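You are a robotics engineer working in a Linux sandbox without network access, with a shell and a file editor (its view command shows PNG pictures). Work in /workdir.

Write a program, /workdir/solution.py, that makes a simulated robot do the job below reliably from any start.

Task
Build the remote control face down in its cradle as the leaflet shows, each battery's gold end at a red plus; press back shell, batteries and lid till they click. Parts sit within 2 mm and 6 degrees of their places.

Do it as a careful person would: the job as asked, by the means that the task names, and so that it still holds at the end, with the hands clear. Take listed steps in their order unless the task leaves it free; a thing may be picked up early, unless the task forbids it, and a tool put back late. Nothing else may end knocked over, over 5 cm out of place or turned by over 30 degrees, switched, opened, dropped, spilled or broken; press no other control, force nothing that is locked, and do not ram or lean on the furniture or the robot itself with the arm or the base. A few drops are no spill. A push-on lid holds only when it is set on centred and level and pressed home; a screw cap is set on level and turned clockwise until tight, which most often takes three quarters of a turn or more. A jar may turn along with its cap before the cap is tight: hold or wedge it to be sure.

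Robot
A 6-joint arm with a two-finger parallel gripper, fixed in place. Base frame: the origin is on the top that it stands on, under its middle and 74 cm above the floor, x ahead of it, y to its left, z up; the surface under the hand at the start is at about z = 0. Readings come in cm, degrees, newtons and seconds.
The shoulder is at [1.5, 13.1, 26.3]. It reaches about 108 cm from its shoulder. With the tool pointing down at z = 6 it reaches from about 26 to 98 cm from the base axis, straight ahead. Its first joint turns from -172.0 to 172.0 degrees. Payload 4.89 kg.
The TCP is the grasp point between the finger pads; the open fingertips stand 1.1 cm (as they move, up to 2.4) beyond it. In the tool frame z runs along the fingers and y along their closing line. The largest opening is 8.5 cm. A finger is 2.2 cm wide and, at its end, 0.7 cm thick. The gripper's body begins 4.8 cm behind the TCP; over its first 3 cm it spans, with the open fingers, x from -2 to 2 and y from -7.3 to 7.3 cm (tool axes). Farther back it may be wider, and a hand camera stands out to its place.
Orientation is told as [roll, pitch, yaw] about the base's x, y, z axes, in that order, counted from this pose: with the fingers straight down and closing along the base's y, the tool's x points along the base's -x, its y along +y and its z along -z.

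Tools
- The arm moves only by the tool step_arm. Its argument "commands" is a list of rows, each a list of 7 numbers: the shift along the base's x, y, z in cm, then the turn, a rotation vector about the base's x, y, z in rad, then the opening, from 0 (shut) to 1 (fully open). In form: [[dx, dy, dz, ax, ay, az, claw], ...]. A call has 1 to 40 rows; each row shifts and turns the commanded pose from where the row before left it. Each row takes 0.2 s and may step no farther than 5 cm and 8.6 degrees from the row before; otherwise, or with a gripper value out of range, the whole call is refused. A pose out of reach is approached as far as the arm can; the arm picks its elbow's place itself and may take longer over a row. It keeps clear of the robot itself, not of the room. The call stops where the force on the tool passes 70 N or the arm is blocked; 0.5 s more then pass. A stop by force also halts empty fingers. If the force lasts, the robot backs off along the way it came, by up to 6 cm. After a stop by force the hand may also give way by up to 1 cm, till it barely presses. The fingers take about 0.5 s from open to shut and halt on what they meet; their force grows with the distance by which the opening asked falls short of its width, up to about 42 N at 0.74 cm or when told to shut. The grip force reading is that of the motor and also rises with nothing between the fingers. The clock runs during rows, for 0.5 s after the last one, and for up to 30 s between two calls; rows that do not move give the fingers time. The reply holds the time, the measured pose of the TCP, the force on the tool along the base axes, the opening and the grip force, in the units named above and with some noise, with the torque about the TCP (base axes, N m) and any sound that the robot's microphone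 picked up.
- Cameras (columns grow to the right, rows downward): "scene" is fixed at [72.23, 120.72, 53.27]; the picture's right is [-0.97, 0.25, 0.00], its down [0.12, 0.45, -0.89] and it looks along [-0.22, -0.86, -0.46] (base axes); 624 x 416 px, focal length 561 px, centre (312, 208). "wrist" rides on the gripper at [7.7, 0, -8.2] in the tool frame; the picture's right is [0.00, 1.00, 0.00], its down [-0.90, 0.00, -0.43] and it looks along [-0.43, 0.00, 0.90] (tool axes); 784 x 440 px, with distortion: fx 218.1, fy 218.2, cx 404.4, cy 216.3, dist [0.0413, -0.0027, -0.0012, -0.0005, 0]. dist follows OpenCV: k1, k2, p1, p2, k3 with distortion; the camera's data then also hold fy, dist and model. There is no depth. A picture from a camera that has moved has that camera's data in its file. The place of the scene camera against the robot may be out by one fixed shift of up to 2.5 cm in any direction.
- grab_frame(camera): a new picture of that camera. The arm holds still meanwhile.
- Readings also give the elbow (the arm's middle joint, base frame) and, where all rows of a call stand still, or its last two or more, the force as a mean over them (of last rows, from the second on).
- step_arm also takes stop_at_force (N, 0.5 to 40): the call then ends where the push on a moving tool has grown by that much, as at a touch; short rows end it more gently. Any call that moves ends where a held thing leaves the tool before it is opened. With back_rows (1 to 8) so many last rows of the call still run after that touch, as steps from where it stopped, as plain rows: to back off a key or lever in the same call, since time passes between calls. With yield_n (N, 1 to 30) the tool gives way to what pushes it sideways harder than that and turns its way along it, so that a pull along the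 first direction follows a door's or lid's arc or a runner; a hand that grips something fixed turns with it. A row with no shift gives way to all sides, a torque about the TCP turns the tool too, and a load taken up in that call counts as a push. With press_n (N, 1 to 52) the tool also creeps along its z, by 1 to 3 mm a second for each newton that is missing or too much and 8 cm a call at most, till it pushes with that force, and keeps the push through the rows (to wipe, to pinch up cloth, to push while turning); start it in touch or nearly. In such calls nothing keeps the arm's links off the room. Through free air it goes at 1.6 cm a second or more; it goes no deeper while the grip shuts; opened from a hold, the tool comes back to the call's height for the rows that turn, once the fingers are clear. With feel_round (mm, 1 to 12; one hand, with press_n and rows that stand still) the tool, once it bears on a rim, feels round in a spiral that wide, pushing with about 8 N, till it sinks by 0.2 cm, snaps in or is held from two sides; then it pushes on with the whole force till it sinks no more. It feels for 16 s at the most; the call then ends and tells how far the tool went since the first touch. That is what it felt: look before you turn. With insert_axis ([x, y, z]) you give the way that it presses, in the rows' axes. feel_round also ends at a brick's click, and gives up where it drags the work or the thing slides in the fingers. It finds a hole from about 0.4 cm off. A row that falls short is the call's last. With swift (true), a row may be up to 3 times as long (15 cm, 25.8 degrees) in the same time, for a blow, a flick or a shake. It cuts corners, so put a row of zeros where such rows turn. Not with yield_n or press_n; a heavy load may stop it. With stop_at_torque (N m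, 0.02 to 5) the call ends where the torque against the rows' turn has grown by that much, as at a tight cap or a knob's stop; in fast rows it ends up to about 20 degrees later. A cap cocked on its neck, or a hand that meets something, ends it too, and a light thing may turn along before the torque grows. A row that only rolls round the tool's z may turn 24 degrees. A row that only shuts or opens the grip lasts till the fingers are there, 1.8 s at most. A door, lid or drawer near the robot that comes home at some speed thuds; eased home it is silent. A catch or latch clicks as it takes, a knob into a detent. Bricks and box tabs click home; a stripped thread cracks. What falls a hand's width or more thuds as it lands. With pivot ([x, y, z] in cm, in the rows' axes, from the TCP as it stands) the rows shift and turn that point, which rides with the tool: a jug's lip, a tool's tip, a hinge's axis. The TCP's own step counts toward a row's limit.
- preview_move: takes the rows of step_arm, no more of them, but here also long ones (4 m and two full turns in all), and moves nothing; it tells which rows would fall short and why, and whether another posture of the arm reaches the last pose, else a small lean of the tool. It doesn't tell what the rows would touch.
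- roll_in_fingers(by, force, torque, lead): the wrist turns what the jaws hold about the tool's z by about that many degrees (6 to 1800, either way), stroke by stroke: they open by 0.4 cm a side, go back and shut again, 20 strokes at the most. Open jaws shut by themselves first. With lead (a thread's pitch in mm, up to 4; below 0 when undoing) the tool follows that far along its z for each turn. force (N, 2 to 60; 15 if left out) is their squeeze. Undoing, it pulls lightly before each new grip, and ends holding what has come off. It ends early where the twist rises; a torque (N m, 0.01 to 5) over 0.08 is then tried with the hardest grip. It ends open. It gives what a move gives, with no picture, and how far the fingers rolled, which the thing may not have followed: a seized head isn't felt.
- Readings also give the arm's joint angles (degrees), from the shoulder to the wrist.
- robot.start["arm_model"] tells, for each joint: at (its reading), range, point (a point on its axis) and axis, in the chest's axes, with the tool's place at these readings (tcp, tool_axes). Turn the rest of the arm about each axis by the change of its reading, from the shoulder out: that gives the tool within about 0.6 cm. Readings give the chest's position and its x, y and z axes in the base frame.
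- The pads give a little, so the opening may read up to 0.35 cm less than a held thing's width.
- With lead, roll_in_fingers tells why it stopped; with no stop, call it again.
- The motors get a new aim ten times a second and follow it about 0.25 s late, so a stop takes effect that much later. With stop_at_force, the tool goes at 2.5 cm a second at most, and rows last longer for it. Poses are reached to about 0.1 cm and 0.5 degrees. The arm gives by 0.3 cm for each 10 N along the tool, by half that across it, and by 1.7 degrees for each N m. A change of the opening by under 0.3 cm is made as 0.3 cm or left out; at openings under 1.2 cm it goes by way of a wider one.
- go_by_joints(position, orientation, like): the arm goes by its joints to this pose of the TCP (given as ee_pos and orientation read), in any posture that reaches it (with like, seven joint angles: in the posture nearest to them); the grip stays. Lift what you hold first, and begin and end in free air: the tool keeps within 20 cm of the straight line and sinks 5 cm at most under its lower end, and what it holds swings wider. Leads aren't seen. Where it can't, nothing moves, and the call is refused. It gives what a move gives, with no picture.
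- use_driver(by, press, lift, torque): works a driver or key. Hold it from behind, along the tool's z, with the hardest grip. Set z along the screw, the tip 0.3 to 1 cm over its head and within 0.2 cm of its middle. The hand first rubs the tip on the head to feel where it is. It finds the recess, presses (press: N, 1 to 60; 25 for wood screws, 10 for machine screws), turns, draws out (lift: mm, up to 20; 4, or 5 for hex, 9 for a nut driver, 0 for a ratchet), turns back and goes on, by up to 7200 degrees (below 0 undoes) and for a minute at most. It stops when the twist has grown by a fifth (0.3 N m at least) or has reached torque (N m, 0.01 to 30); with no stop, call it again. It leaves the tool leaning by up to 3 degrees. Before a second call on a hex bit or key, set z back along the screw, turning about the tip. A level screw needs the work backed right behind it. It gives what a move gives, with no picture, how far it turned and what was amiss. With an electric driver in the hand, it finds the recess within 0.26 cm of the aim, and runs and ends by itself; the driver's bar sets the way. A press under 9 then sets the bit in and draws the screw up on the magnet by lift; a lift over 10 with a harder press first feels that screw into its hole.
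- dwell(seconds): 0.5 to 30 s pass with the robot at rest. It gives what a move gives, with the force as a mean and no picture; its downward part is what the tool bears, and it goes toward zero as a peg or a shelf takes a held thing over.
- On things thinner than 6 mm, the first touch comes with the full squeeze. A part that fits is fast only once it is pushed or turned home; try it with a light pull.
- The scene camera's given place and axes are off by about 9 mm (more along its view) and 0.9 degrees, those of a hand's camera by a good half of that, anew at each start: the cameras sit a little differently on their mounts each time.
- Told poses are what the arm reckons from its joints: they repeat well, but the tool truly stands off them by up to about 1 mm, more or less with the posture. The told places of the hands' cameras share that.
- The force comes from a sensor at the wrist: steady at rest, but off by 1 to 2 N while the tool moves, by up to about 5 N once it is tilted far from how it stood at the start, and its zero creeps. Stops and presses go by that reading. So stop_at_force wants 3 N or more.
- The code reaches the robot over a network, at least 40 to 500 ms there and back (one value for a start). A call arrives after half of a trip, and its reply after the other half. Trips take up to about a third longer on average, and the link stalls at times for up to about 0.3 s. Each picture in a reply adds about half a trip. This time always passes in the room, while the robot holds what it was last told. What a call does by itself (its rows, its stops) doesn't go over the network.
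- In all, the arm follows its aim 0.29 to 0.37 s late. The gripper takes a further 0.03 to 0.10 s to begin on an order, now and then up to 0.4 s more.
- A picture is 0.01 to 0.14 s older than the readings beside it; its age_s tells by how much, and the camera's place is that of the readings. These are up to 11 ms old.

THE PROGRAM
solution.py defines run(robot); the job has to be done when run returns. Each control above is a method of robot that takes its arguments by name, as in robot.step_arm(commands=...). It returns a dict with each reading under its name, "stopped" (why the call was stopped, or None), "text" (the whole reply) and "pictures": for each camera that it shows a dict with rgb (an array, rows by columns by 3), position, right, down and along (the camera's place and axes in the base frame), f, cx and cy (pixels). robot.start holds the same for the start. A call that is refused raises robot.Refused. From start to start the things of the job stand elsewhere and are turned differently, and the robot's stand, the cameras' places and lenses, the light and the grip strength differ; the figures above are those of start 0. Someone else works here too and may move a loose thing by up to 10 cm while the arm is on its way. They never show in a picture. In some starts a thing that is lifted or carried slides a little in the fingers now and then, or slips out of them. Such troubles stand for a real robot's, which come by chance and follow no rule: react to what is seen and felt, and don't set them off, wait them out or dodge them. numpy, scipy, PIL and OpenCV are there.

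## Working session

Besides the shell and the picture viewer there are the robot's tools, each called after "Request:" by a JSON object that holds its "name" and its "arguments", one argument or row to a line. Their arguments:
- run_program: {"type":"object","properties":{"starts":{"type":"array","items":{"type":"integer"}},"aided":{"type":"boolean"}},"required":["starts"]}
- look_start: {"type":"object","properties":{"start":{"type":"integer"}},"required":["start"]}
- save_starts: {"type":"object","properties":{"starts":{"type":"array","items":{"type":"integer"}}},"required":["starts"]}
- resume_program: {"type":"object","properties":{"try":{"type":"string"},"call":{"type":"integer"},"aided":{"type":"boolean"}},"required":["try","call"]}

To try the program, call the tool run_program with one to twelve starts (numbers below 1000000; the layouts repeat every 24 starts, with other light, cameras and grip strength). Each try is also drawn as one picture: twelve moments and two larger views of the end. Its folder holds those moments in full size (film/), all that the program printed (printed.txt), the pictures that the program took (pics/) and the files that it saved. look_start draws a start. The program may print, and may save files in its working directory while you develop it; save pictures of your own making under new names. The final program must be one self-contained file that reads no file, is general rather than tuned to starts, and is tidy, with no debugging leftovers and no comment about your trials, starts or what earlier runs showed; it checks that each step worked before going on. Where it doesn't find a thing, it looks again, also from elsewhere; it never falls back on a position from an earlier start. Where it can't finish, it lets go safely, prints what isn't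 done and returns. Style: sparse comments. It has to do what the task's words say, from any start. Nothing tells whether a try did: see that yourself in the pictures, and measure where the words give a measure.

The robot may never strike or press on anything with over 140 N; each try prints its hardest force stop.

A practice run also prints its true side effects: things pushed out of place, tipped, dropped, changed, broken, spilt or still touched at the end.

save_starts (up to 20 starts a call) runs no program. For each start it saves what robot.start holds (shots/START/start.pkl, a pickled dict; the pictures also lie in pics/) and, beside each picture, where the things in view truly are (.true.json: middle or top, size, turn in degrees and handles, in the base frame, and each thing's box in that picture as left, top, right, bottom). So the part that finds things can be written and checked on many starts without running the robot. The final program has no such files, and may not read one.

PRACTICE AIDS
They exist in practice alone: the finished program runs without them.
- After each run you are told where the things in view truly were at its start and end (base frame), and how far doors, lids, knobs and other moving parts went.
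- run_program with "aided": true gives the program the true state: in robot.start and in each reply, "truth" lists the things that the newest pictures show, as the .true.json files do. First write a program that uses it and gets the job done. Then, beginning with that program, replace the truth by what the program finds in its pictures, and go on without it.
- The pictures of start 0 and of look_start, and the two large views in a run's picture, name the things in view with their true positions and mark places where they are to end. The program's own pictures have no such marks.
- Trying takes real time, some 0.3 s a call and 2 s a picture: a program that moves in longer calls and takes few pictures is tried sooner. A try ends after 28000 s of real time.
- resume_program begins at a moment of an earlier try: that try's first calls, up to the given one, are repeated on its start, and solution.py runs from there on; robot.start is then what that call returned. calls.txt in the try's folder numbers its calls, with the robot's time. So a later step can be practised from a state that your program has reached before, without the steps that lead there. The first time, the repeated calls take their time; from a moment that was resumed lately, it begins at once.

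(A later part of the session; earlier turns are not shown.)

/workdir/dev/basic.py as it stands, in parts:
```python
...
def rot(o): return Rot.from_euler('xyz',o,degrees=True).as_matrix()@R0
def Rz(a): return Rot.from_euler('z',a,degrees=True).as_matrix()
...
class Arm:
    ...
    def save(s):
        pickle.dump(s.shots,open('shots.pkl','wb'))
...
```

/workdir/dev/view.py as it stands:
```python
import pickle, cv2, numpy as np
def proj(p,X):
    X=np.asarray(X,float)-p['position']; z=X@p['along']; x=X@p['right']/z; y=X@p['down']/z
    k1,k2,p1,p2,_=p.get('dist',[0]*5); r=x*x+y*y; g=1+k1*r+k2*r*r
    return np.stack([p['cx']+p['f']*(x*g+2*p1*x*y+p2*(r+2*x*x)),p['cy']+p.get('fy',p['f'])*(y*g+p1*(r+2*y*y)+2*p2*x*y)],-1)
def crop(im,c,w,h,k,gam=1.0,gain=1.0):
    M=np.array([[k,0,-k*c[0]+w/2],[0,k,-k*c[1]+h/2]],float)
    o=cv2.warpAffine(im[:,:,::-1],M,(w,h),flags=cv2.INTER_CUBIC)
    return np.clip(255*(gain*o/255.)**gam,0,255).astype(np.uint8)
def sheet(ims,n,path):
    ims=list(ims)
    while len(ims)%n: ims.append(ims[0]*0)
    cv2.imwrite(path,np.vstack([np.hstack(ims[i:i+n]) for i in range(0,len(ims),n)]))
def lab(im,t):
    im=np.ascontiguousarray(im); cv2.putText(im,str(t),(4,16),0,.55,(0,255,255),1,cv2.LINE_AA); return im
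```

Request:
{"name": "run_program", "arguments": {
  "starts": [216],
  "aided": true
}}

```text
start 216: the program ran to its end; ended at 394 s after 295 calls; force stops 0; side effects: none; picture: runs/007_start216/film.png
truly, at the start (base frame, cm): front shell middle [54.9, 52.3, 0.6], turned 115.0 degrees; display frame middle [75.5, 41.2, 1.7], turned -138.0 degrees; display middle [70.2, 46.4, 1.7], turned -133.0 degrees; key mat middle [49.6, -0.7, 0.4], turned -86.0 degrees; temperature rocker middle [45.6, 42.7, 0.4], turned -23.0 degrees; power key middle [86.7, 50.8, 0.4], turned 141.0 degrees; infrared window middle [29.1, 20.0, 0.6], turned 19.0 degrees; circuit board middle [50.6, 15.6, 2.1], turned -144.0 degrees; back shell middle [74.5, 57.9, 0.8], turned -119.0 degrees; black battery middle [40.7, 15.6, 1.5], turned 28.0 degrees; black battery middle [34.6, 29.8, 0.5], turned 65.0 degrees; battery lid middle [44.3, 7.2, 1.7], turned -142.0 degrees; filter cassette leaflet middle [34.1, -31.3, 13.3], turned -135.0 degrees; parts board middle [44.7, 14.8, 0.8], turned -142.0 degrees; remote control leaflet middle [76.6, 12.1, 13.3], turned -129.0 degrees; clogged filter middle [29.3, 5.4, 0.8], turned -45.0 degrees
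truly, at the end (base frame, cm): front shell middle [54.9, 52.3, 0.6], turned 115.0 degrees; display frame middle [75.5, 41.2, 1.7], turned -138.0 degrees; display middle [70.2, 46.4, 1.7], turned -133.0 degrees; key mat middle [49.6, -0.7, 0.4], turned -86.0 degrees; temperature rocker middle [45.6, 42.7, 0.4], turned -23.0 degrees; power key middle [86.7, 50.8, 0.4], turned 141.0 degrees; infrared window middle [29.1, 20.0, 0.6], turned 19.0 degrees; circuit board middle [50.6, 15.6, 2.1], turned -144.0 degrees; back shell middle [74.5, 57.9, 0.8], turned -119.0 degrees; black battery middle [40.7, 15.6, 1.5], turned 28.0 degrees; black battery middle [34.6, 29.8, 0.5], turned 65.0 degrees; battery lid middle [44.3, 7.2, 1.7], turned -142.0 degrees; parts board middle [44.7, 14.8, 0.8], turned -142.0 degrees; clogged filter middle [29.3, 5.4, 0.8], turned -45.0 degrees; remote control leaflet middle [76.6, 12.1, 13.3], turned -129.0 degrees; black thumb nut middle [19.4, -2.4, 5.0], turned -135.0 degrees
SHORT [72.6 58.9  4.4] 151.00000000000003 35 ['ee_pos: [68.08, 61.34, 5.3]', 'orientation: [-0.3, -34.8, 150.9]', 'joint angles: [28.0, 86.9, 0.0, 3.1, 69.5, 61.2, -128.2]', 'out of reach, approached as far as the arm can: row 2 (row 2: joint 3 at its end (1 is at the shoulder); short by 1.8 cm and 0.0 degrees)', "joints allow a turn about the tool's z of: [300.0, -40.0]"]
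back 151.00000000000003 35 err 5.242930412850719
disp -133.0 0 err 0.35178441301346997
cradle -137.0 0 err 0.34451457292847815
cradle -137.0 0 err 0.3015916433572476
cradle -137.0 0 err 0.3473040860487753
cradle -46.99999999999999 0 err 0.382759944658965
cradle -46.99999999999999 0 err 0.36634781915985254
cradle -46.99999999999999 0 err 0.3720407063847221
cradle -46.99999999999999 35 err 0.3782495690206852
SHORT [64.6 19.3  4.4] -46.99999999999999 35 ['ee_pos: [64.33, 19.11, 4.14]', 'orientation: [-0.3, -35.0, -46.7]', 'joint angles: [17.4, 44.2, 0.0, 111.3, 172.3, 121.2, 59.5]', "joints allow a turn about the tool's z of: [110.0, -230.0]"]
cradle -46.99999999999999 35 err 0.41400448987086896
```

```bash
cd /workdir/dev; python3 -c "
from view import *
S=pickle.load(open('../runs/007_start216/shots.pkl','rb'))
print([(i,s['tag']) for i,s in enumerate(S)])
C=dict(power=(86.7,50.8,.4),rocker=(45.6,42.7,.4),ir=(29.1,20,.6),mat=(49.6,-.7,.4),batt=(34.6,29.8,.5))
ims=[]
for i,s in enumerate(S):
    n=s['tag'].split('_')[0]
    if n in ('power','rocker','ir','mat'):
        p=s['pictures']['wrist']; d=np.linalg.norm(p['position']-C[n])
        ims.append(lab(crop(p['rgb'],proj(p,C[n]),440,330,d*(.36 if n!='mat' else .2),.7,1.3),f'{i} '+s['tag']))
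sheet(ims,4,'../tmp/a.png')
"
```

```text
[(0, 'back_0_0_-5'), (1, 'back_0_0_0'), (2, 'back_0_0_5'), (3, 'back_90_0_-5'), (4, 'back_-90_0_-5'), (5, 'back_-90_0_0'), (6, 'back_-90_0_5'), (7, 'back_-90_35_-5'), (8, 'back_-90_35_5'), (9, 'power_90_0_0'), (10, 'frame_0_0_0'), (11, 'frame_90_0_0'), (12, 'frame_90_35_0'), (13, 'frame_-180_0_0'), (14, 'frame_-180_35_0'), (15, 'frame_-90_0_0'), (16, 'frame_-90_35_0'), (17, 'disp_-90_0_0'), (18, 'disp_-90_35_0'), (19, 'disp_-180_0_0'), (20, 'disp_-180_35_0'), (21, 'disp_90_0_0'), (22, 'disp_90_35_0'), (23, 'disp_0_0_0'), (24, 'cradle_0_0_-5'), (25, 'cradle_0_0_0'), (26, 'cradle_0_0_5'), (27, 'cradle_90_0_-5'), (28, 'cradle_90_0_0'), (29, 'cradle_90_0_5'), (30, 'cradle_90_35_-5'), (31, 'cradle_90_35_5'), (32, 'cradle_-180_0_-5'), (33, 'cradle_-180_0_0'), (34, 'cradle_-180_0_5'), (35, 'cradle_-180_35_-5'), (36, 'cradle_-180_35_5'), (37, 'cradle_-90_0_-5'), (38, 'cradle_-90_0_0'), (39, 'cradle_-90_0_5'), (40, 'cradle_-90_35_-5'), (41, 'cradle_-90_35_5'), (42, 'rocker_-180_0_0'), (43, 'rocker_-180_35_0'), (44, 'rocker_90_0_0'), (45, 'rocker_90_35_0'), (46, 'rocker_0_0_0'), (47, 'rocker_0_35_0'), (48, 'rocker_-90_0_0'), (49, 'batt_-180_0_0'), (50, 'batt_-180_35_0'), (51, 'batt_-90_0_0'), (52, 'batt_-90_35_0'), (53, 'batt_0_0_0'), (54, 'batt_0_35_0'), (55, 'batt_90_0_0'), (56, 'batt_90_35_0'), (57, 'ir_90_0_0'), (58, 'ir_90_35_0'), (59, 'ir_0_0_0'), (60, 'ir_-90_0_0'), (61, 'ir_-90_35_0'), (62, 'pcb_0_0_0'), (63, 'pcb_90_0_0'), (64, 'pcb_90_35_0'), (65, 'pcb_-180_0_0'), (66, 'pcb_-180_35_0'), (67, 'pcb_-90_0_0'), (68, 'pcb_-90_35_0'), (69, 'lid_-90_0_0'), (70, 'lid_-90_35_0'), (71, 'lid_-180_0_0'), (72, 'lid_-180_35_0'), (73, 'lid_90_0_0'), (74, 'lid_90_35_0'), (75, 'lid_0_0_0'), (76, 'lid_0_35_0'), (77, 'mat_-90_0_0'), (78, 'mat_0_0_0'),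 (79, 'mat_0_35_0'), (80, 'mat_90_0_0'), (81, 'mat_90_35_0'), (82, 'mat_-180_0_0'), (83, 'mat_-180_35_0')]
```

View /workdir/tmp/a.png

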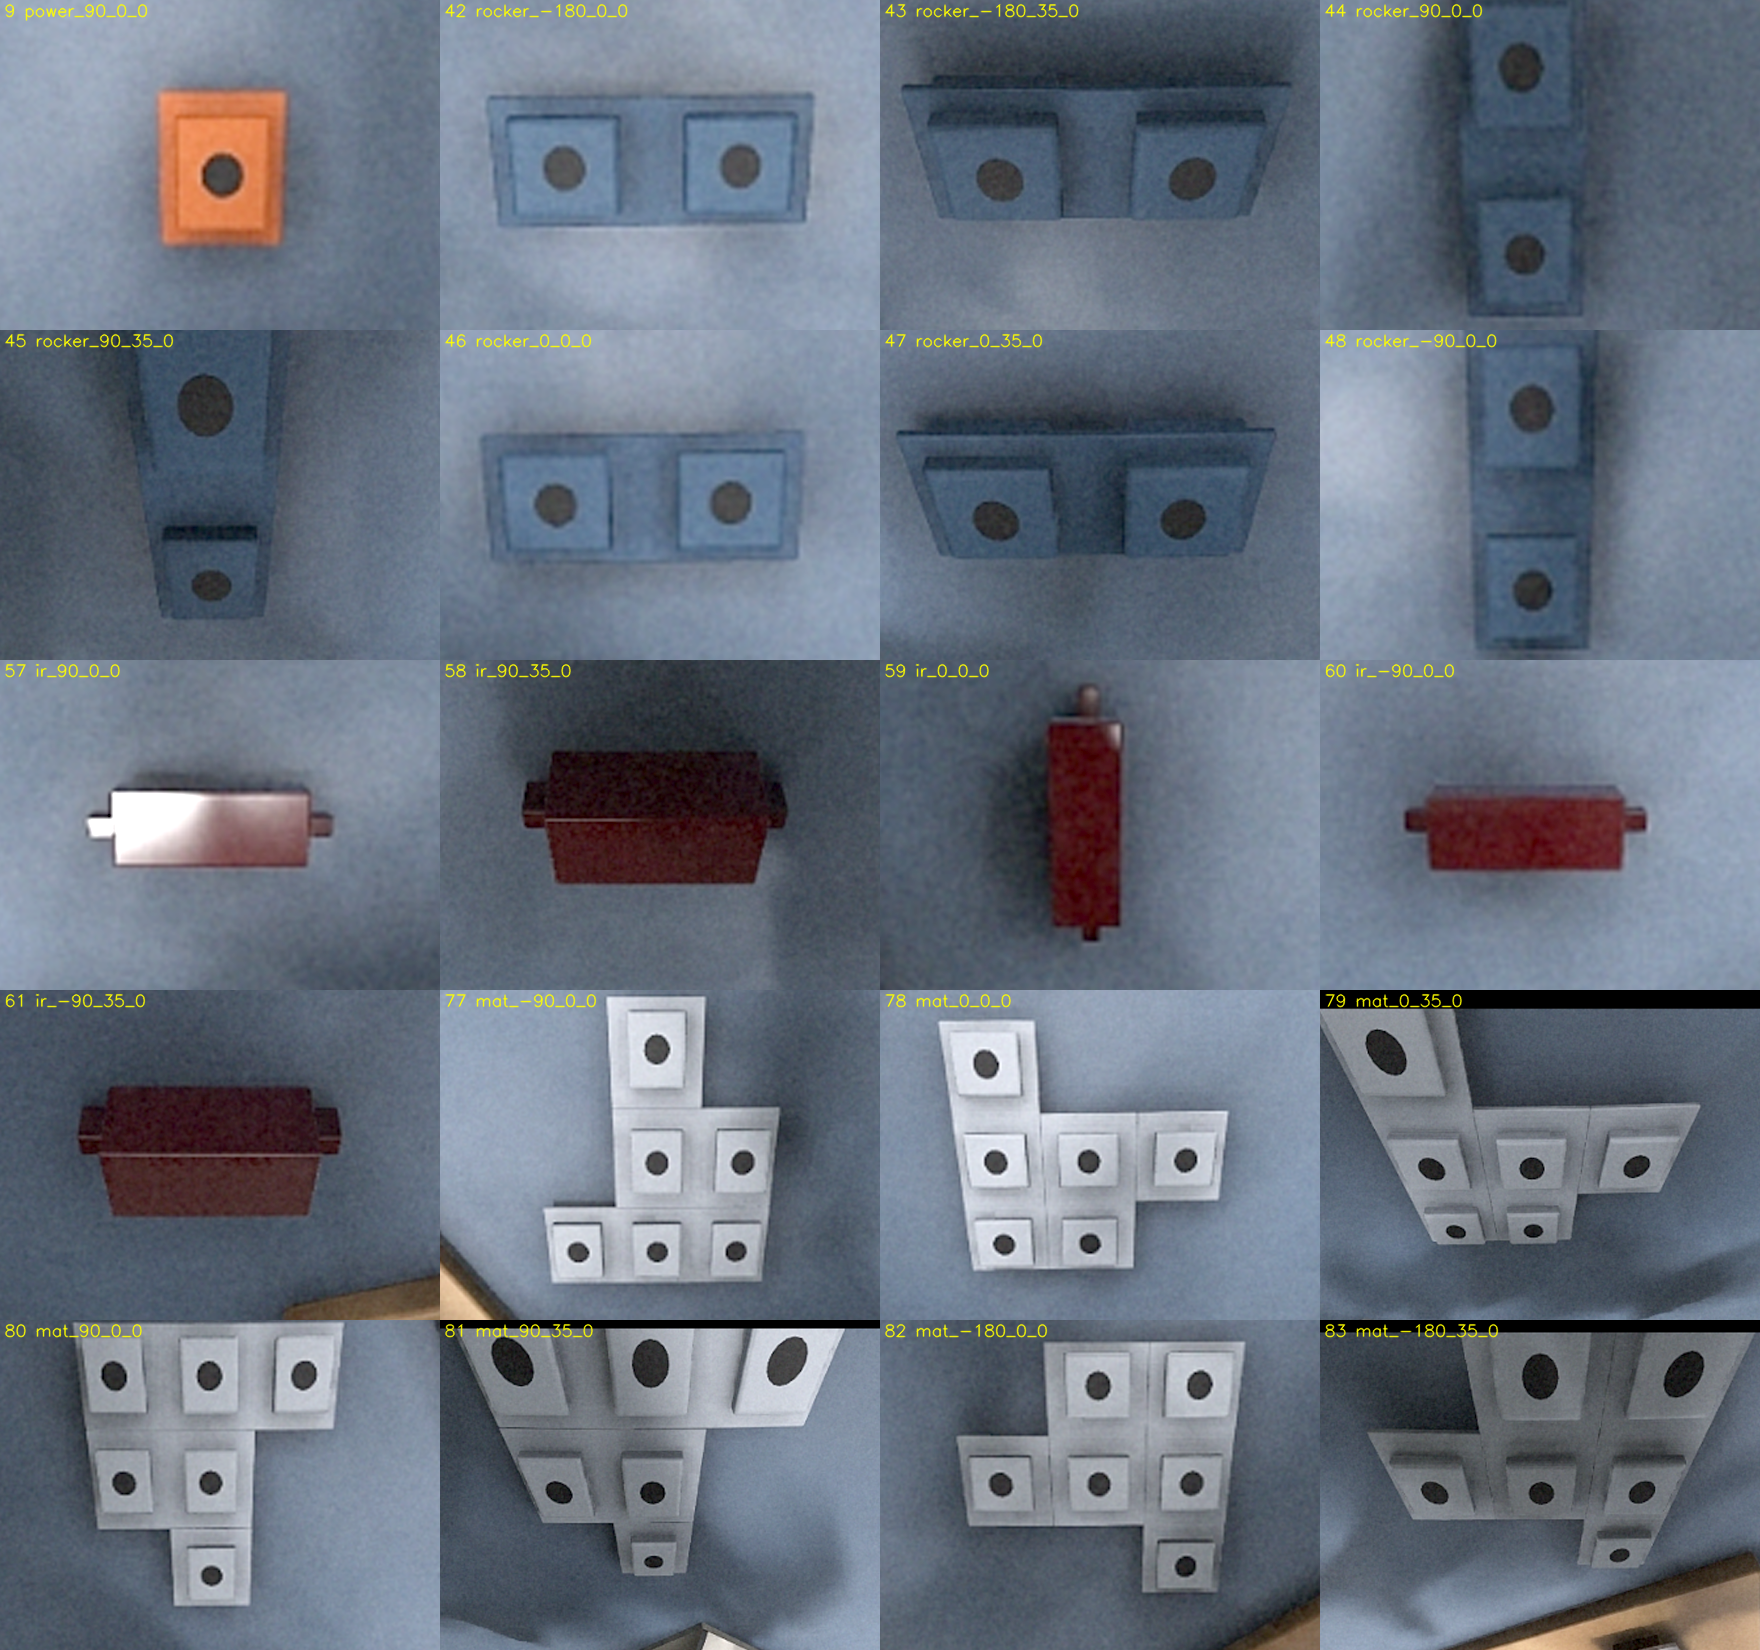

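```bash
cd /workdir/dev; python3 -c "
from view import *
S=pickle.load(open('../runs/007_start216/shots.pkl','rb'))
C=dict(frame=(75.5,41.2,1.7),disp=(70.2,46.4,1.7),lid=(44.3,7.2,1.7),batt=(34.6,29.8,.5),pcb=(50.6,15.6,2))
ims=[]
for i in (11,12,13,14,16,17,18,20,22,49,50,54,69,70,72,74):
    s=S[i]; n=s['tag'].split('_')[0]
    p=s['pictures']['wrist']; d=np.linalg.norm(p['position']-C[n])
    ims.append(lab(crop(p['rgb'],proj(p,C[n]),440,330,d*.27,.7,1.1),f'{i} '+s['tag']))
sheet(ims,4,'../tmp/a.png')
ims=[]
for i,c,k in ((65,(404,140),3),(68,(404,150),2.2),(64,(404,140),2.2),(66,(404,150),1.8),(4,(404,140),3.5),(7,(404,150),2.2),(0,(404,140),3.5),(8,(250,200),1.5),(3,(404,140),3)):
    s=S[i]; p=s['pictures']['wrist']
    ims.append(lab(crop(p['rgb'],c,600,450,k,.8,1.1),f'{i} '+s['tag']))
sheet(ims,3,'../tmp/b.png')
"
```

```text
(no output)
```

View /workdir/tmp/a.png

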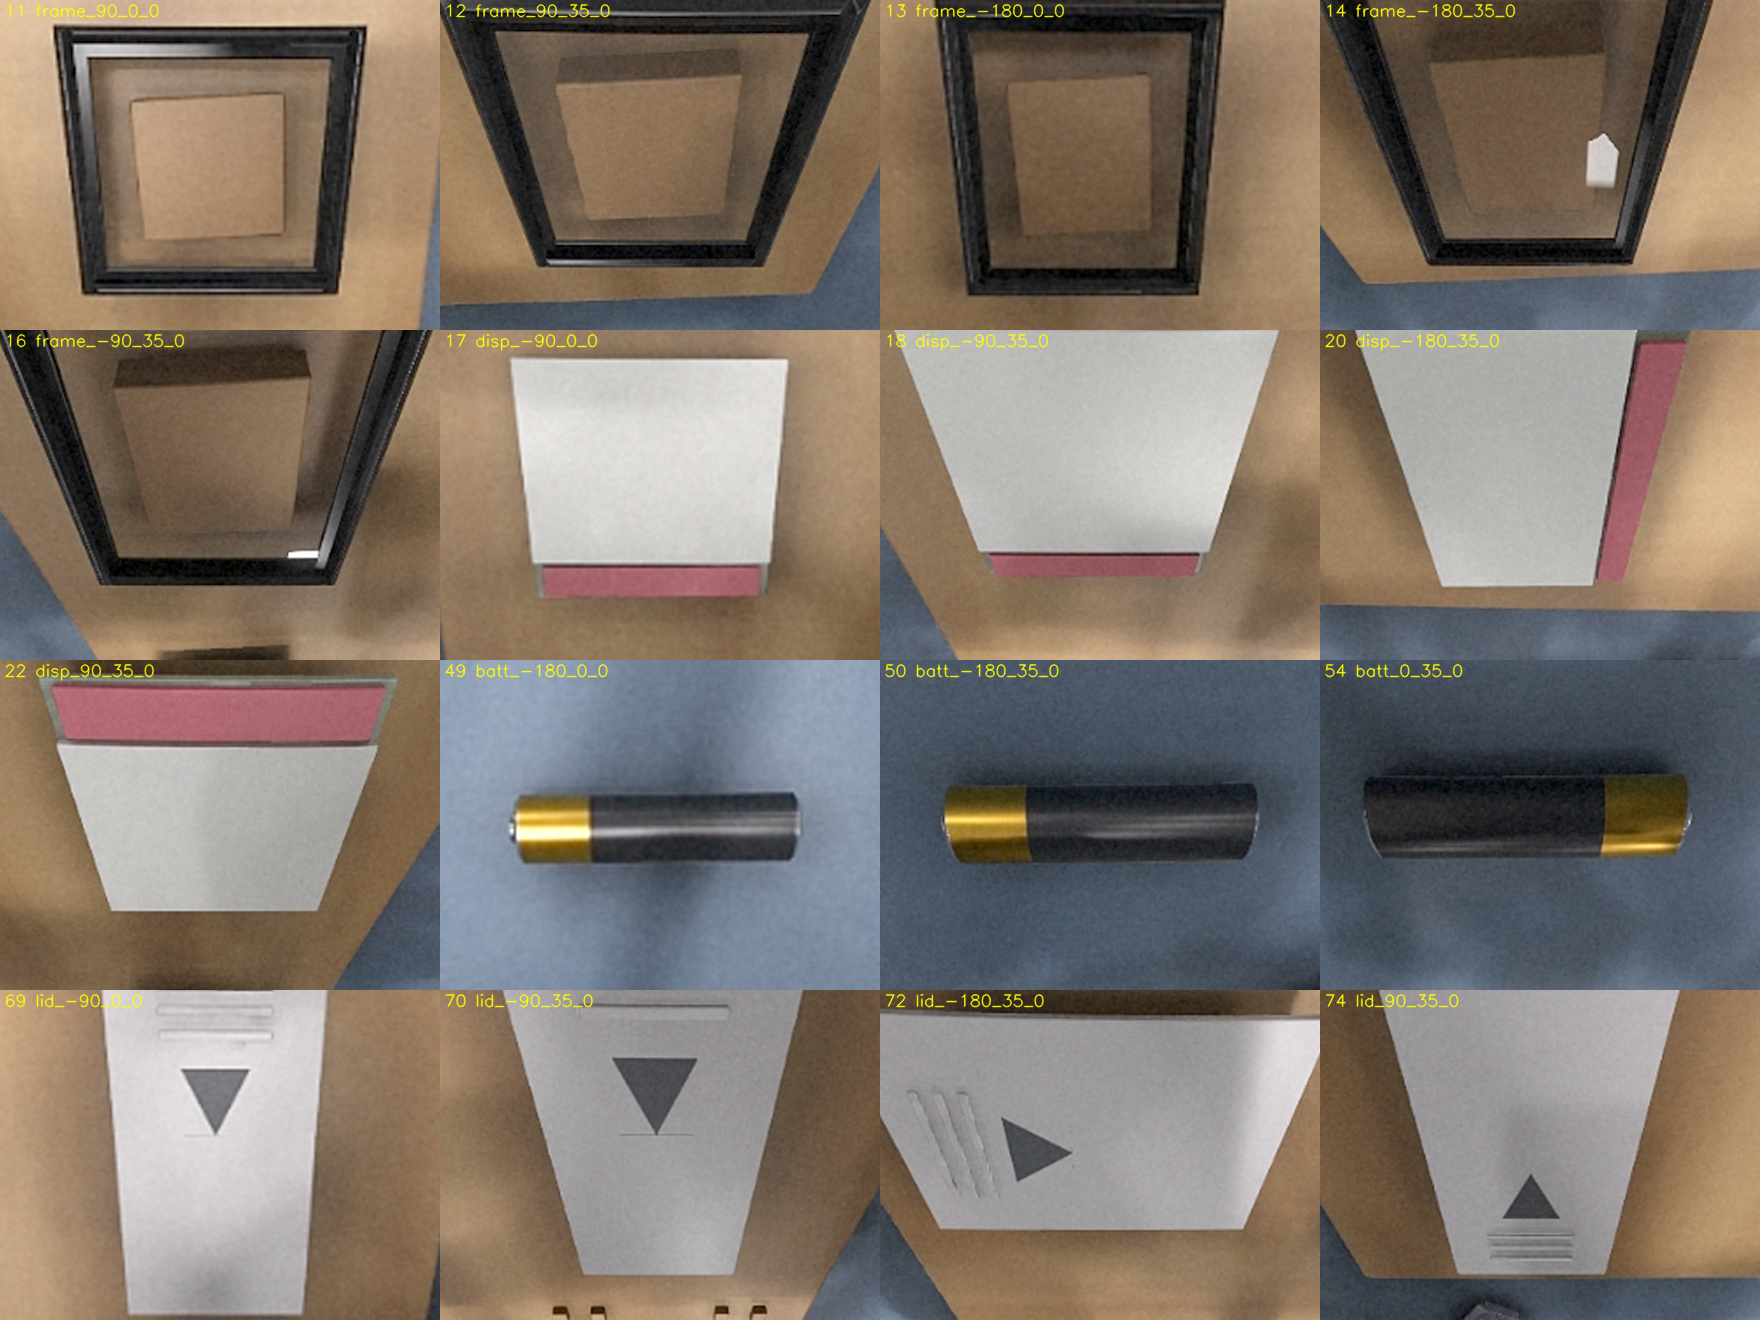

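View /workdir/tmp/b.png

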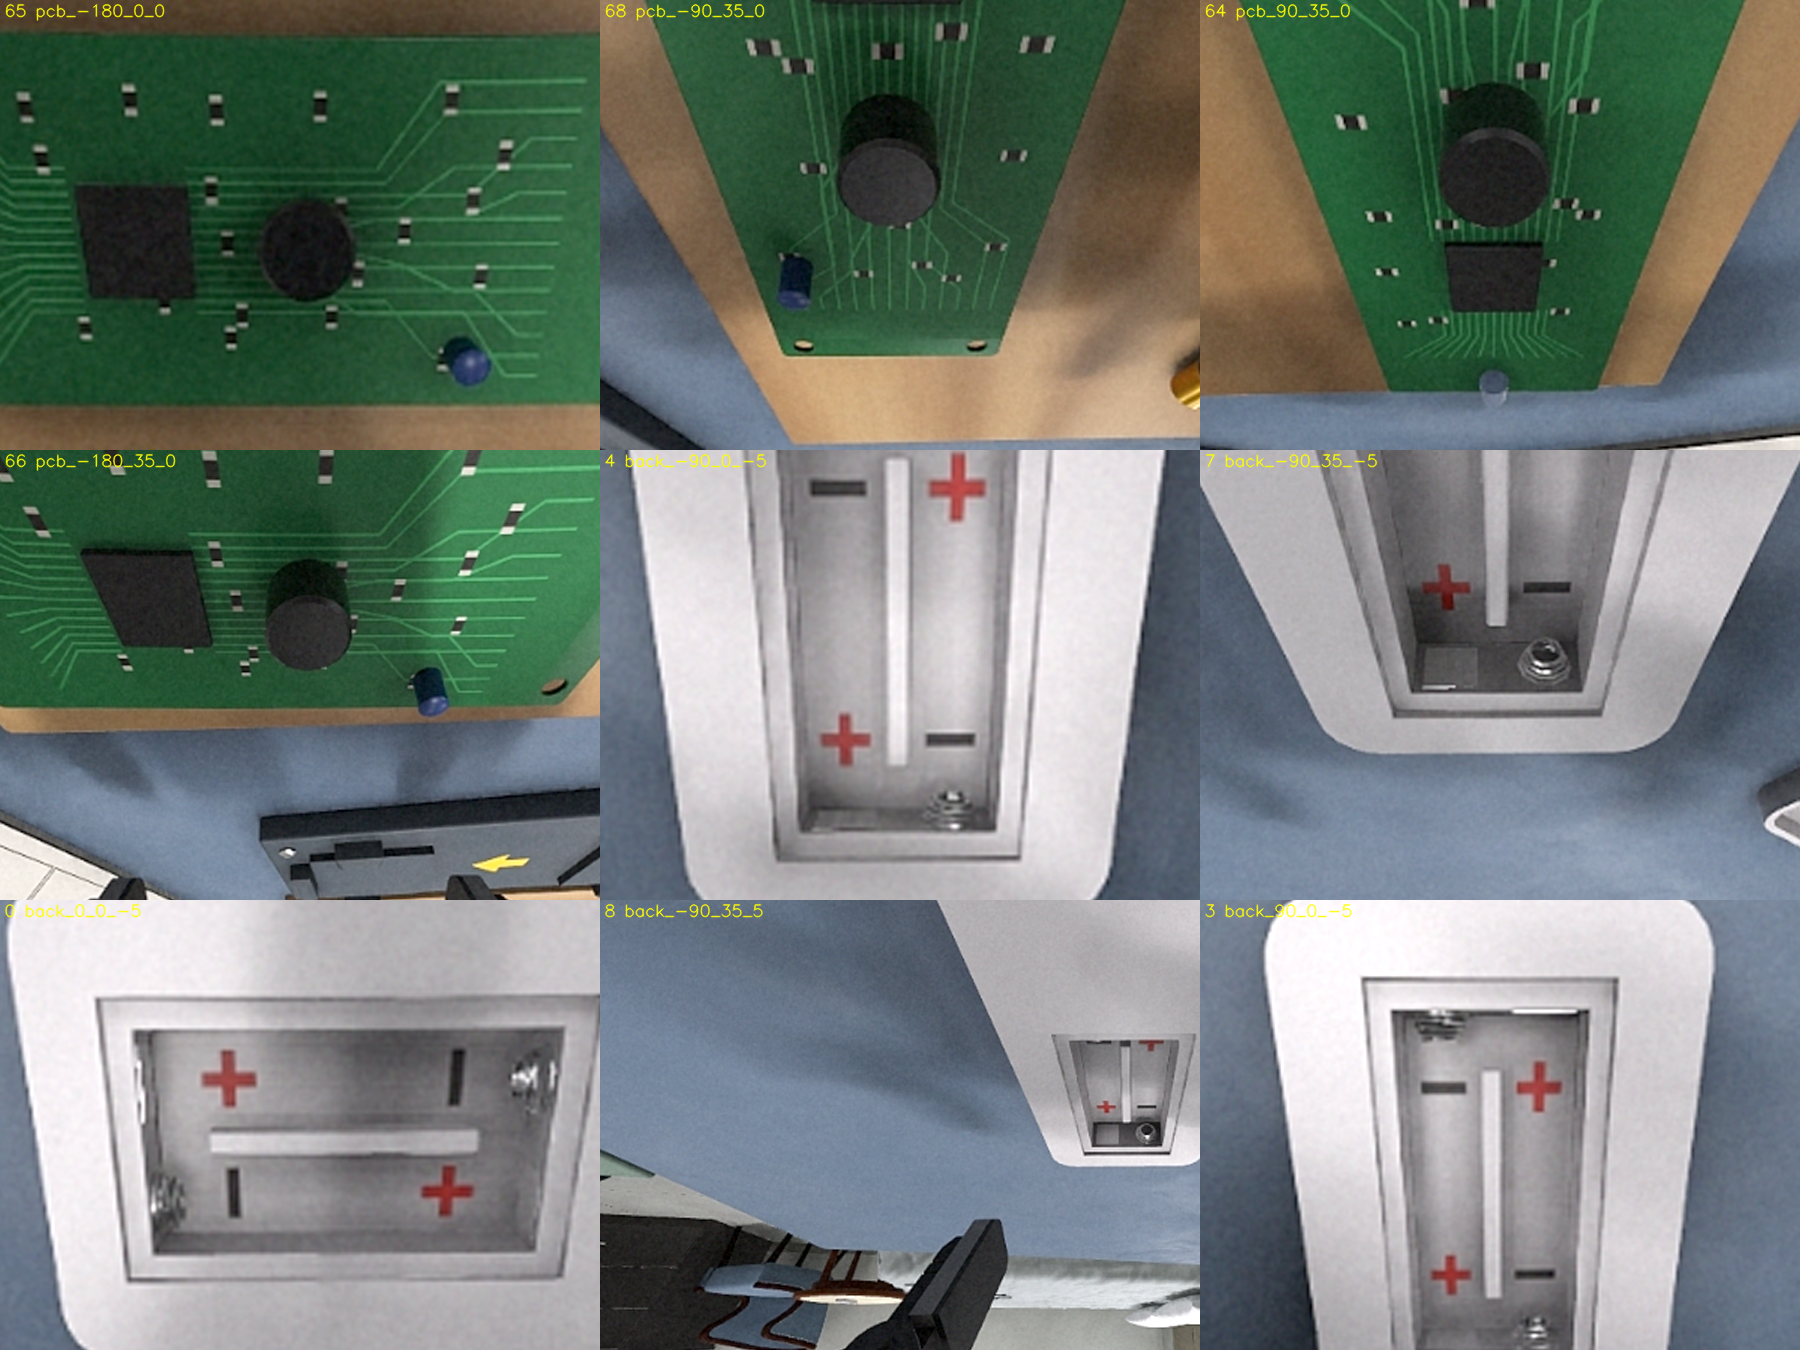

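```bash
cd /workdir/dev; cat > ba.py <<'EOF'
import pickle,cv2,numpy as np
from view import *
from basic import rot,Rot
from scipy.optimize import least_squares
from scipy.spatial import cKDTree
S=pickle.load(open('../runs/007_start216/shots.pkl','rb'))+pickle.load(open('../runs/006_start216/shots.pkl','rb'))
P=[s['pictures']['wrist'] for s in S]
print(len(P))
K=np.array([[218.1,0,404.4],[0,218.2,216.3],[0,0,1]]); D=np.array(P[0]['dist'])
# told camera in tool frame
rel=np.array([rot(s['orientation']).T@(p['position']-s['ee_pos']) for s,p in zip(S,P)]); print(rel.mean(0),rel.std(0))
rr=Rot.from_matrix([rot(s['orientation']).T@np.c_[p['right'],p['down'],p['along']] for s,p in zip(S,P)]); print(rr.mean().as_matrix(),np.degrees((rr*rr.mean().inv()).as_rotvec().std(0)))
sift=cv2.SIFT_create(1200,contrastThreshold=.02)
F=[]
for p in P:
    res=.05; c=p['position'][:2]+p['along'][:2]/np.linalg.norm(p['along'][:2])*3
    g=np.arange(-260,260)*res; X=np.stack(np.meshgrid(c[0]+g,c[1]-g),-1); X=np.dstack([X,np.full(X.shape[:2],1.)])
    uv=proj(p,X).astype(np.float32); z=(X-p['position'])@p['along']
    ok=(z>1)&(uv[...,0]>3)&(uv[...,0]<780)&(uv[...,1]>3)&(uv[...,1]<238)
    im=cv2.remap(cv2.cvtColor(p['rgb'],cv2.COLOR_RGB2GRAY),uv[...,0],uv[...,1],cv2.INTER_CUBIC)
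    ok=cv2.erode(ok.astype(np.uint8),np.ones((13,13)))
    kp=[k for k in sift.detect(im,ok) if 2.2<k.size<14]
    kp=list({k.pt:k for k in kp}.values())
    for k in kp: k.angle=0
    kp,de=sift.compute(im,kp)
    if not kp: F.append(None); continue
    xy=np.array([k.pt for k in kp])-.25
    W=np.c_[c[0]+(xy[:,0]-260)*res,c[1]-(xy[:,1]-260)*res,np.ones(len(xy))]
    F.append((W,proj(p,W),de))
M=[]
for i in range(len(P)):
    for j in range(i):
        if F[i] is None or F[j] is None or np.linalg.norm(P[i]['position']-P[j]['position'])>16: continue
        a,b=F[i],F[j]
        d=np.linalg.norm(a[2][:,None]-b[2][None],axis=2) if len(a[2])*len(b[2])<4e4 else np.sqrt(np.maximum((a[2]**2).sum(1)[:,None]+(b[2]**2).sum(1)-2*a[2]@b[2].T,0))
        d[np.linalg.norm(a[0][:,None]-b[0][None],axis=2)>2.2]=1e4
        if d.shape[1]<2: continue
        o=np.argsort(d,1)[:,:2]; r=np.arange(len(d))
        g=(d[r,o[:,0]]<.6*d[r,o[:,1]])&(d[r,o[:,0]]<190)&(d.argmin(0)[o[:,0]]==r)
        for k in r[g]: M.append((i,j,*a[1][k],*b[1][o[k,0]]))
M=np.array(M); print(len(M)); np.save('../tmp/M.npy',M)
EOF
time python3 ba.py; cat > ba2.py <<'EOF'
import pickle,cv2,numpy as np
from basic import rot,Rot
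from scipy.optimize import least_squares
np.set_printoptions(precision=4,suppress=True,linewidth=150)
S=pickle.load(open('../runs/007_start216/shots.pkl','rb'))+pickle.load(open('../runs/006_start216/shots.pkl','rb'))
P=[s['pictures']['wrist'] for s in S]; M=np.load('../tmp/M.npy'); I=M[:,0].astype(int); J=M[:,1].astype(int)
C=np.array([p['position'] for p in P]); R=Rot.from_matrix([np.c_[p['right'],p['down'],p['along']] for p in P]).as_matrix()
am=pickle.load(open('../shots/216/start.pkl','rb'))['arm_model']
def axes(q):
    T=np.eye(3); t=np.zeros(3); out=[]
    for k in (0,1,3,4,5,6):
        a=T@np.array(am['axis'][k]); p=T@np.array(am['point'][k])+t; out.append((a,p+[0,0,26.3]))
        Q=Rot.from_rotvec(a*np.radians(q[k]-am['at'][k])).as_matrix(); T=Q@T; t=Q@(t-p)+p
    return out
AX=np.array([axes(s['joints']) for s in S])
def cams(x):
    c=C+R@x[:3]; r=R@Rot.from_rotvec(x[3:6]).as_matrix()
    if len(x)>10:
        dq=np.r_[0,x[10:14],0]; w=(AX[:,:,0]*dq[:,None]).sum(1); c=c+(np.cross(AX[:,:,0],c[:,None]-AX[:,:,1])*dq[:,None]).sum(1); r=Rot.from_rotvec(w).as_matrix()@r
    return c,r
def res(x,full=False):
    c,r=cams(x); e=x[6:10] if len(x)>6 else np.zeros(4)
    K=np.array([[218.1+e[0],0,404.4+e[1]],[0,218.2+e[0],216.3+e[2]],[0,0,1]]); D=np.array(P[0]['dist'])+[e[3],0,0,0,0]
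    def ray(uv,i):
        n=cv2.undistortPoints(uv[:,None].copy(),K,D)[:,0]; d=np.einsum('nij,nj->ni',r[i],np.c_[n,np.ones(len(n))]); return d/np.linalg.norm(d,axis=1)[:,None]
    a,b=ray(M[:,2:4],I),ray(M[:,4:6],J); n=np.cross(a,b); s=np.linalg.norm(n,axis=1); n/=s[:,None]
    d=((c[J]-c[I])*n).sum(1)
    if full:
        t=(np.cross(c[J]-c[I],b)*n).sum(1)/s; return d,c[I]+a*t[:,None],s
    return d
for n in (6,10,14):
    x=np.zeros(n)
    for f in (.3,.05,.015): x=least_squares(res,x,loss='cauchy',f_scale=f,x_scale='jac').x
    d,X,s=res(x,True); print(n,x,'med',np.median(abs(d)),(abs(d)<.03).mean())
    g=(abs(d)<.02)&(s>.4)
    for nm,c,rad in (('pcb',(50.6,15.6),5),('lid',(44.3,7.2),2),('mat',(49.6,-.7),2.5),('back',(74.5,57.9),4),('cradle',(56.3,28.2),3)):
        z=X[g&(np.hypot(*(X[:,:2]-c).T)<rad),2]; print('   ',nm,len(z),np.percentile(z,[25,50,75]) if len(z) else '')
    np.save(f'../tmp/cal{n}.npy',x); pickle.dump(cams(x),open(f'../tmp/cams{n}.pkl','wb'))
EOF
time python3 ba2.py
```

```text
178
[ 7.69441973e+00  2.71157425e-03 -8.11541956e+00] [0.0307017  0.03653053 0.01811236]
[[ 7.37639397e-04 -9.02705124e-01 -4.30259126e-01]
 [ 9.99999693e-01  5.52857571e-04  5.54484018e-04]
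 [-2.62663549e-04 -4.30259403e-01  9.02705255e-01]] [0.05768942 0.05982599 0.03372198]
7516
6 [ 0.0151 -0.0517  0.2578  0.0022  0.01    0.0084] med 0.03269161536201373 0.47591804151144224
    pcb 89 [1.7171 1.7349 1.7476]
    lid 36 [1.7425 1.7768 1.7989]
    mat 10 [0.6844 0.7372 0.7988]
    back 420 [1.6007 1.6134 1.6242]
    cradle 319 [1.2053 1.2187 1.229 ]
10 [ 0.007  -0.0555  0.278   0.0028  0.0094  0.0082 -0.3881 -0.3507 -0.1601  0.0003] med 0.03207469680621103 0.4824374667376264
    pcb 88 [1.7168 1.7371 1.7472]
    lid 41 [1.7692 1.7867 1.8077]
    mat 11 [0.73   0.7692 0.7988]
    back 423 [1.5917 1.6063 1.6191]
    cradle 322 [1.1998 1.2143 1.2273]
14 [ 0.0078 -0.0472  0.2667  0.0033  0.0094  0.0082 -0.1145 -0.3238 -0.2046  0.0003  0.0033 -0.0011  0.0002 -0.0004] med 0.03161683874463385 0.4885577434805748
    pcb 101 [1.6058 1.6218 1.6389]
    lid 47 [1.6639 1.6873 1.7116]
    mat 12 [0.6485 0.6776 0.6911]
    back 422 [1.3692 1.3824 1.3947]
    cradle 319 [1.058  1.072  1.0867]
real	0m20.159s
user	0m19.589s
sys	0m4.116s

real	0m2.125s
user	0m3.842s
sys	0m0.139s
```

```bash
cd /workdir/dev
cat > meas.py <<'EOF'
import pickle,cv2,numpy as np
from view import *
from basic import Rz
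S=pickle.load(open('/workdir/runs/007_start216/shots.pkl','rb'))+pickle.load(open('/workdir/runs/006_start216/shots.pkl','rb'))
c,r=pickle.load(open('/workdir/tmp/cams6.pkl','rb'))
P=[dict(s['pictures']['wrist'],position=c[i],right=r[i][:,0],down=r[i][:,1],along=r[i][:,2],tag=s['tag']) for i,s in enumerate(S)]
POSE=dict(front=((54.9,52.3,0),115),back=((74.5,57.9,0),-119),power=((86.7,50.8,0),141),frame=((75.5,41.2,1.5),-138),disp=((70.2,46.4,1.5),-133),cradle=((56.3,28.2,0),-137),rocker=((45.6,42.7,0),-23),batt=((34.6,29.8,0),65),ir=((29.1,20,0),19),pcb=((50.6,15.6,1.6),-144),lid=((44.3,7.2,1.6),-142),mat=((49.6,-.7,0),-86))
def ortho(p,pose,z,xr,yr,k,gam=.7,gain=1.2,grid=1.,plane='xy'):
    o,yaw=pose; xs=np.arange(xr[0],xr[1],1/k)+.5/k; ys=np.arange(yr[1],yr[0],-1/k)-.5/k
    X,Y=np.meshgrid(xs,ys); Z=0*X+z
    L={'xy':(X,Y,Z),'yx':(-Y,X,Z),'xz':(X,Z,Y),'yz':(Z,X,Y)}[plane]
    W=np.dstack(L)@Rz(yaw).T+o
    uv=proj(p,W).astype(np.float32)
    im=cv2.remap(p['rgb'][:,:,::-1].copy(),uv[...,0],uv[...,1],cv2.INTER_CUBIC)
    im=np.clip(255*(gain*im/255.)**gam,0,255).astype(np.uint8)
    if grid:
        for x in np.arange(np.ceil(xr[0]/grid),xr[1]/grid)*grid:
            for y in np.arange(np.ceil(yr[0]/grid),yr[1]/grid)*grid:
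                cv2.circle(im,(int((x-xr[0])*k),int((yr[1]-y)*k)),2 if x==0 or y==0 else 1,(0,0,255) if x==0 or y==0 else (0,255,0),-1)
    return lab(im,p['tag']+f' z={z}')
EOF
python3 -c "
from meas import *
sheet([ortho(P[i],POSE['cradle'],1.22,(-11,11),(-5,5),40,gain=1.8,plane='yx') for i in (25,33,28,38,30,31)],2,'../tmp/a.png')
"
```

```text
(no output)
```

View /workdir/tmp/a.png

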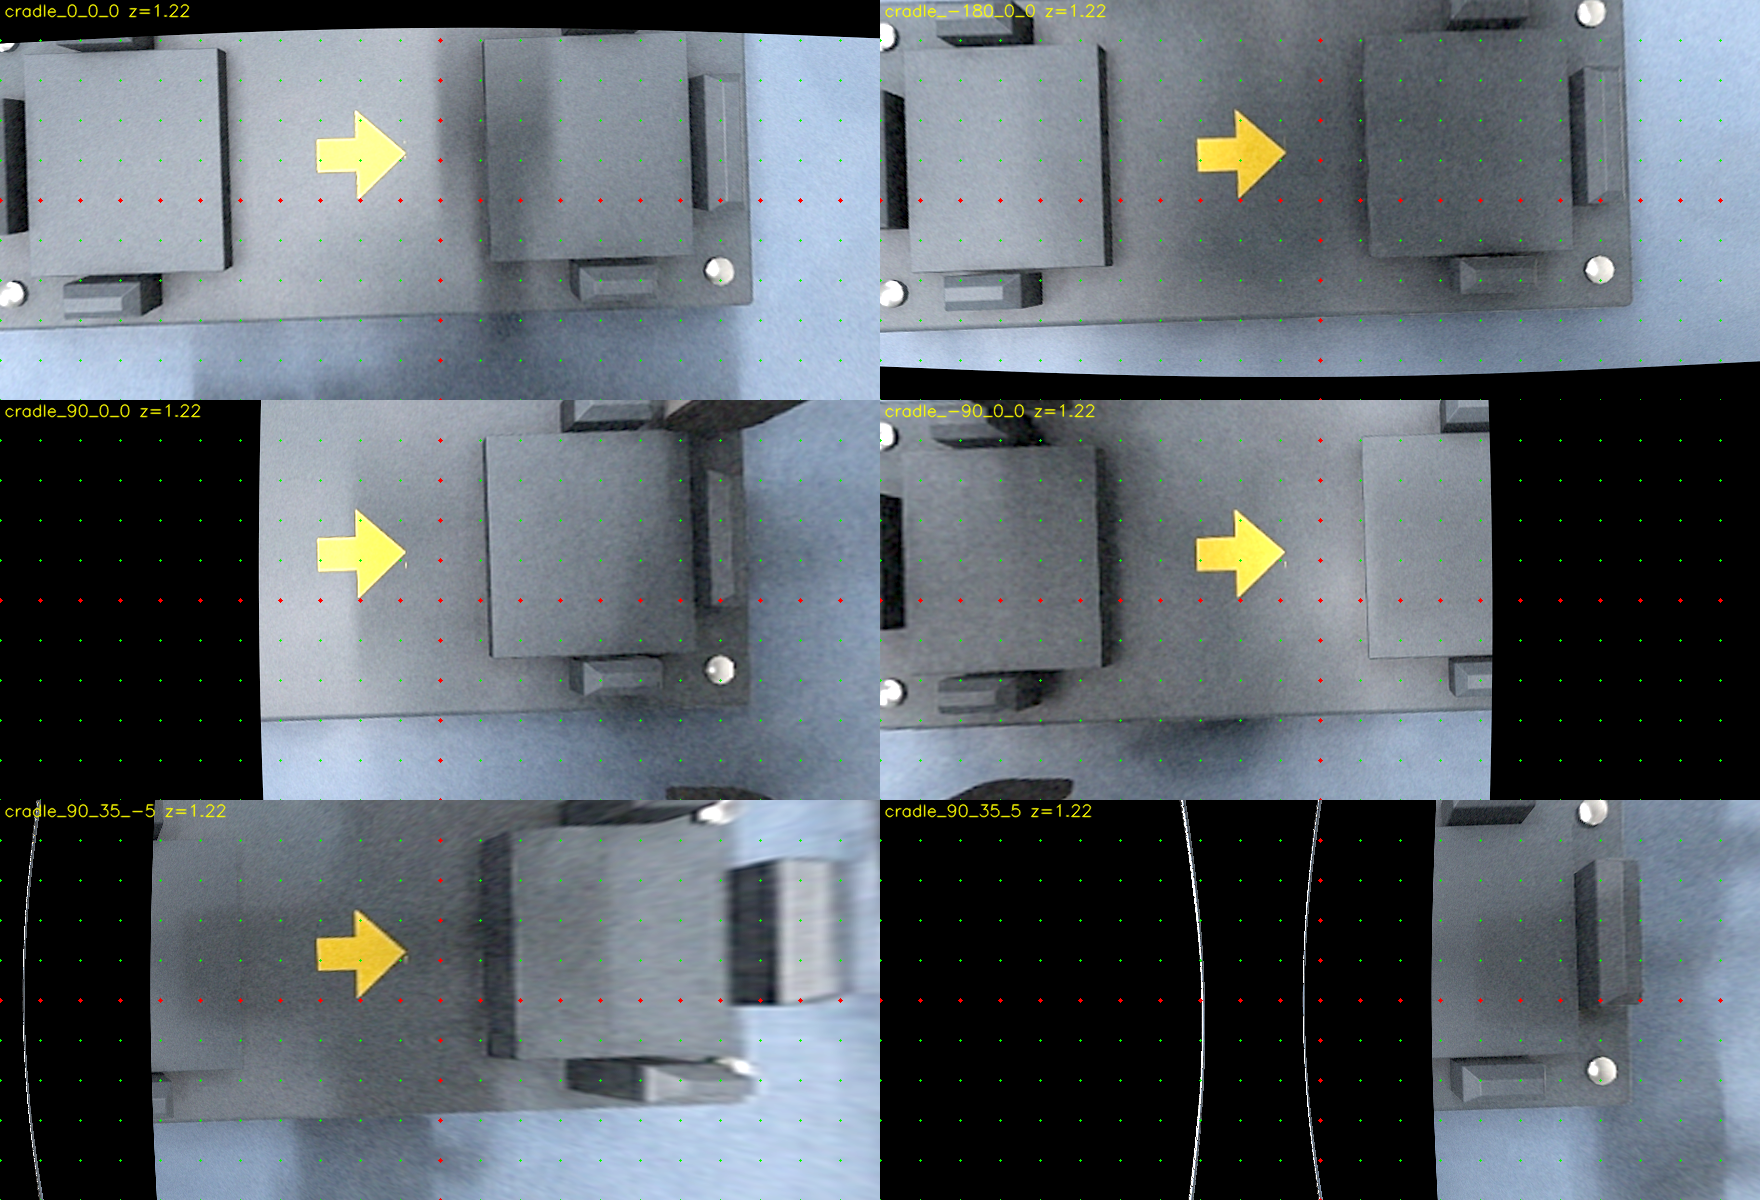

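```bash
cd /workdir/dev; python3 -c "
from meas import *
ims=[ortho(P[84+i],POSE['front'],.15,(-9,9),(-3.25,3.25),50,gain=1.2,plane='yx',grid=.5) for i in (0,2,11,12)]
cr=((56.3,28.2,0)+Rz(-137)@np.array([-1.15,-2.0,0]),-135.6); print(cr)
ims+=[ortho(P[i],POSE['back'],1.6,(-9,9),(-3.25,3.25),50,gain=1.,plane='yx',grid=.5) for i in (0,2)]
ims+=[ortho(P[i],POSE['pcb'],1.74,(-9,9),(-3.25,3.25),50,gain=1.2,plane='yx',grid=.5) for i in (62,65)]
sheet(ims,2,'../tmp/a.png')
"
```

```text
(array([55.77706004, 30.44700552,  0.        ]), -135.6)
```

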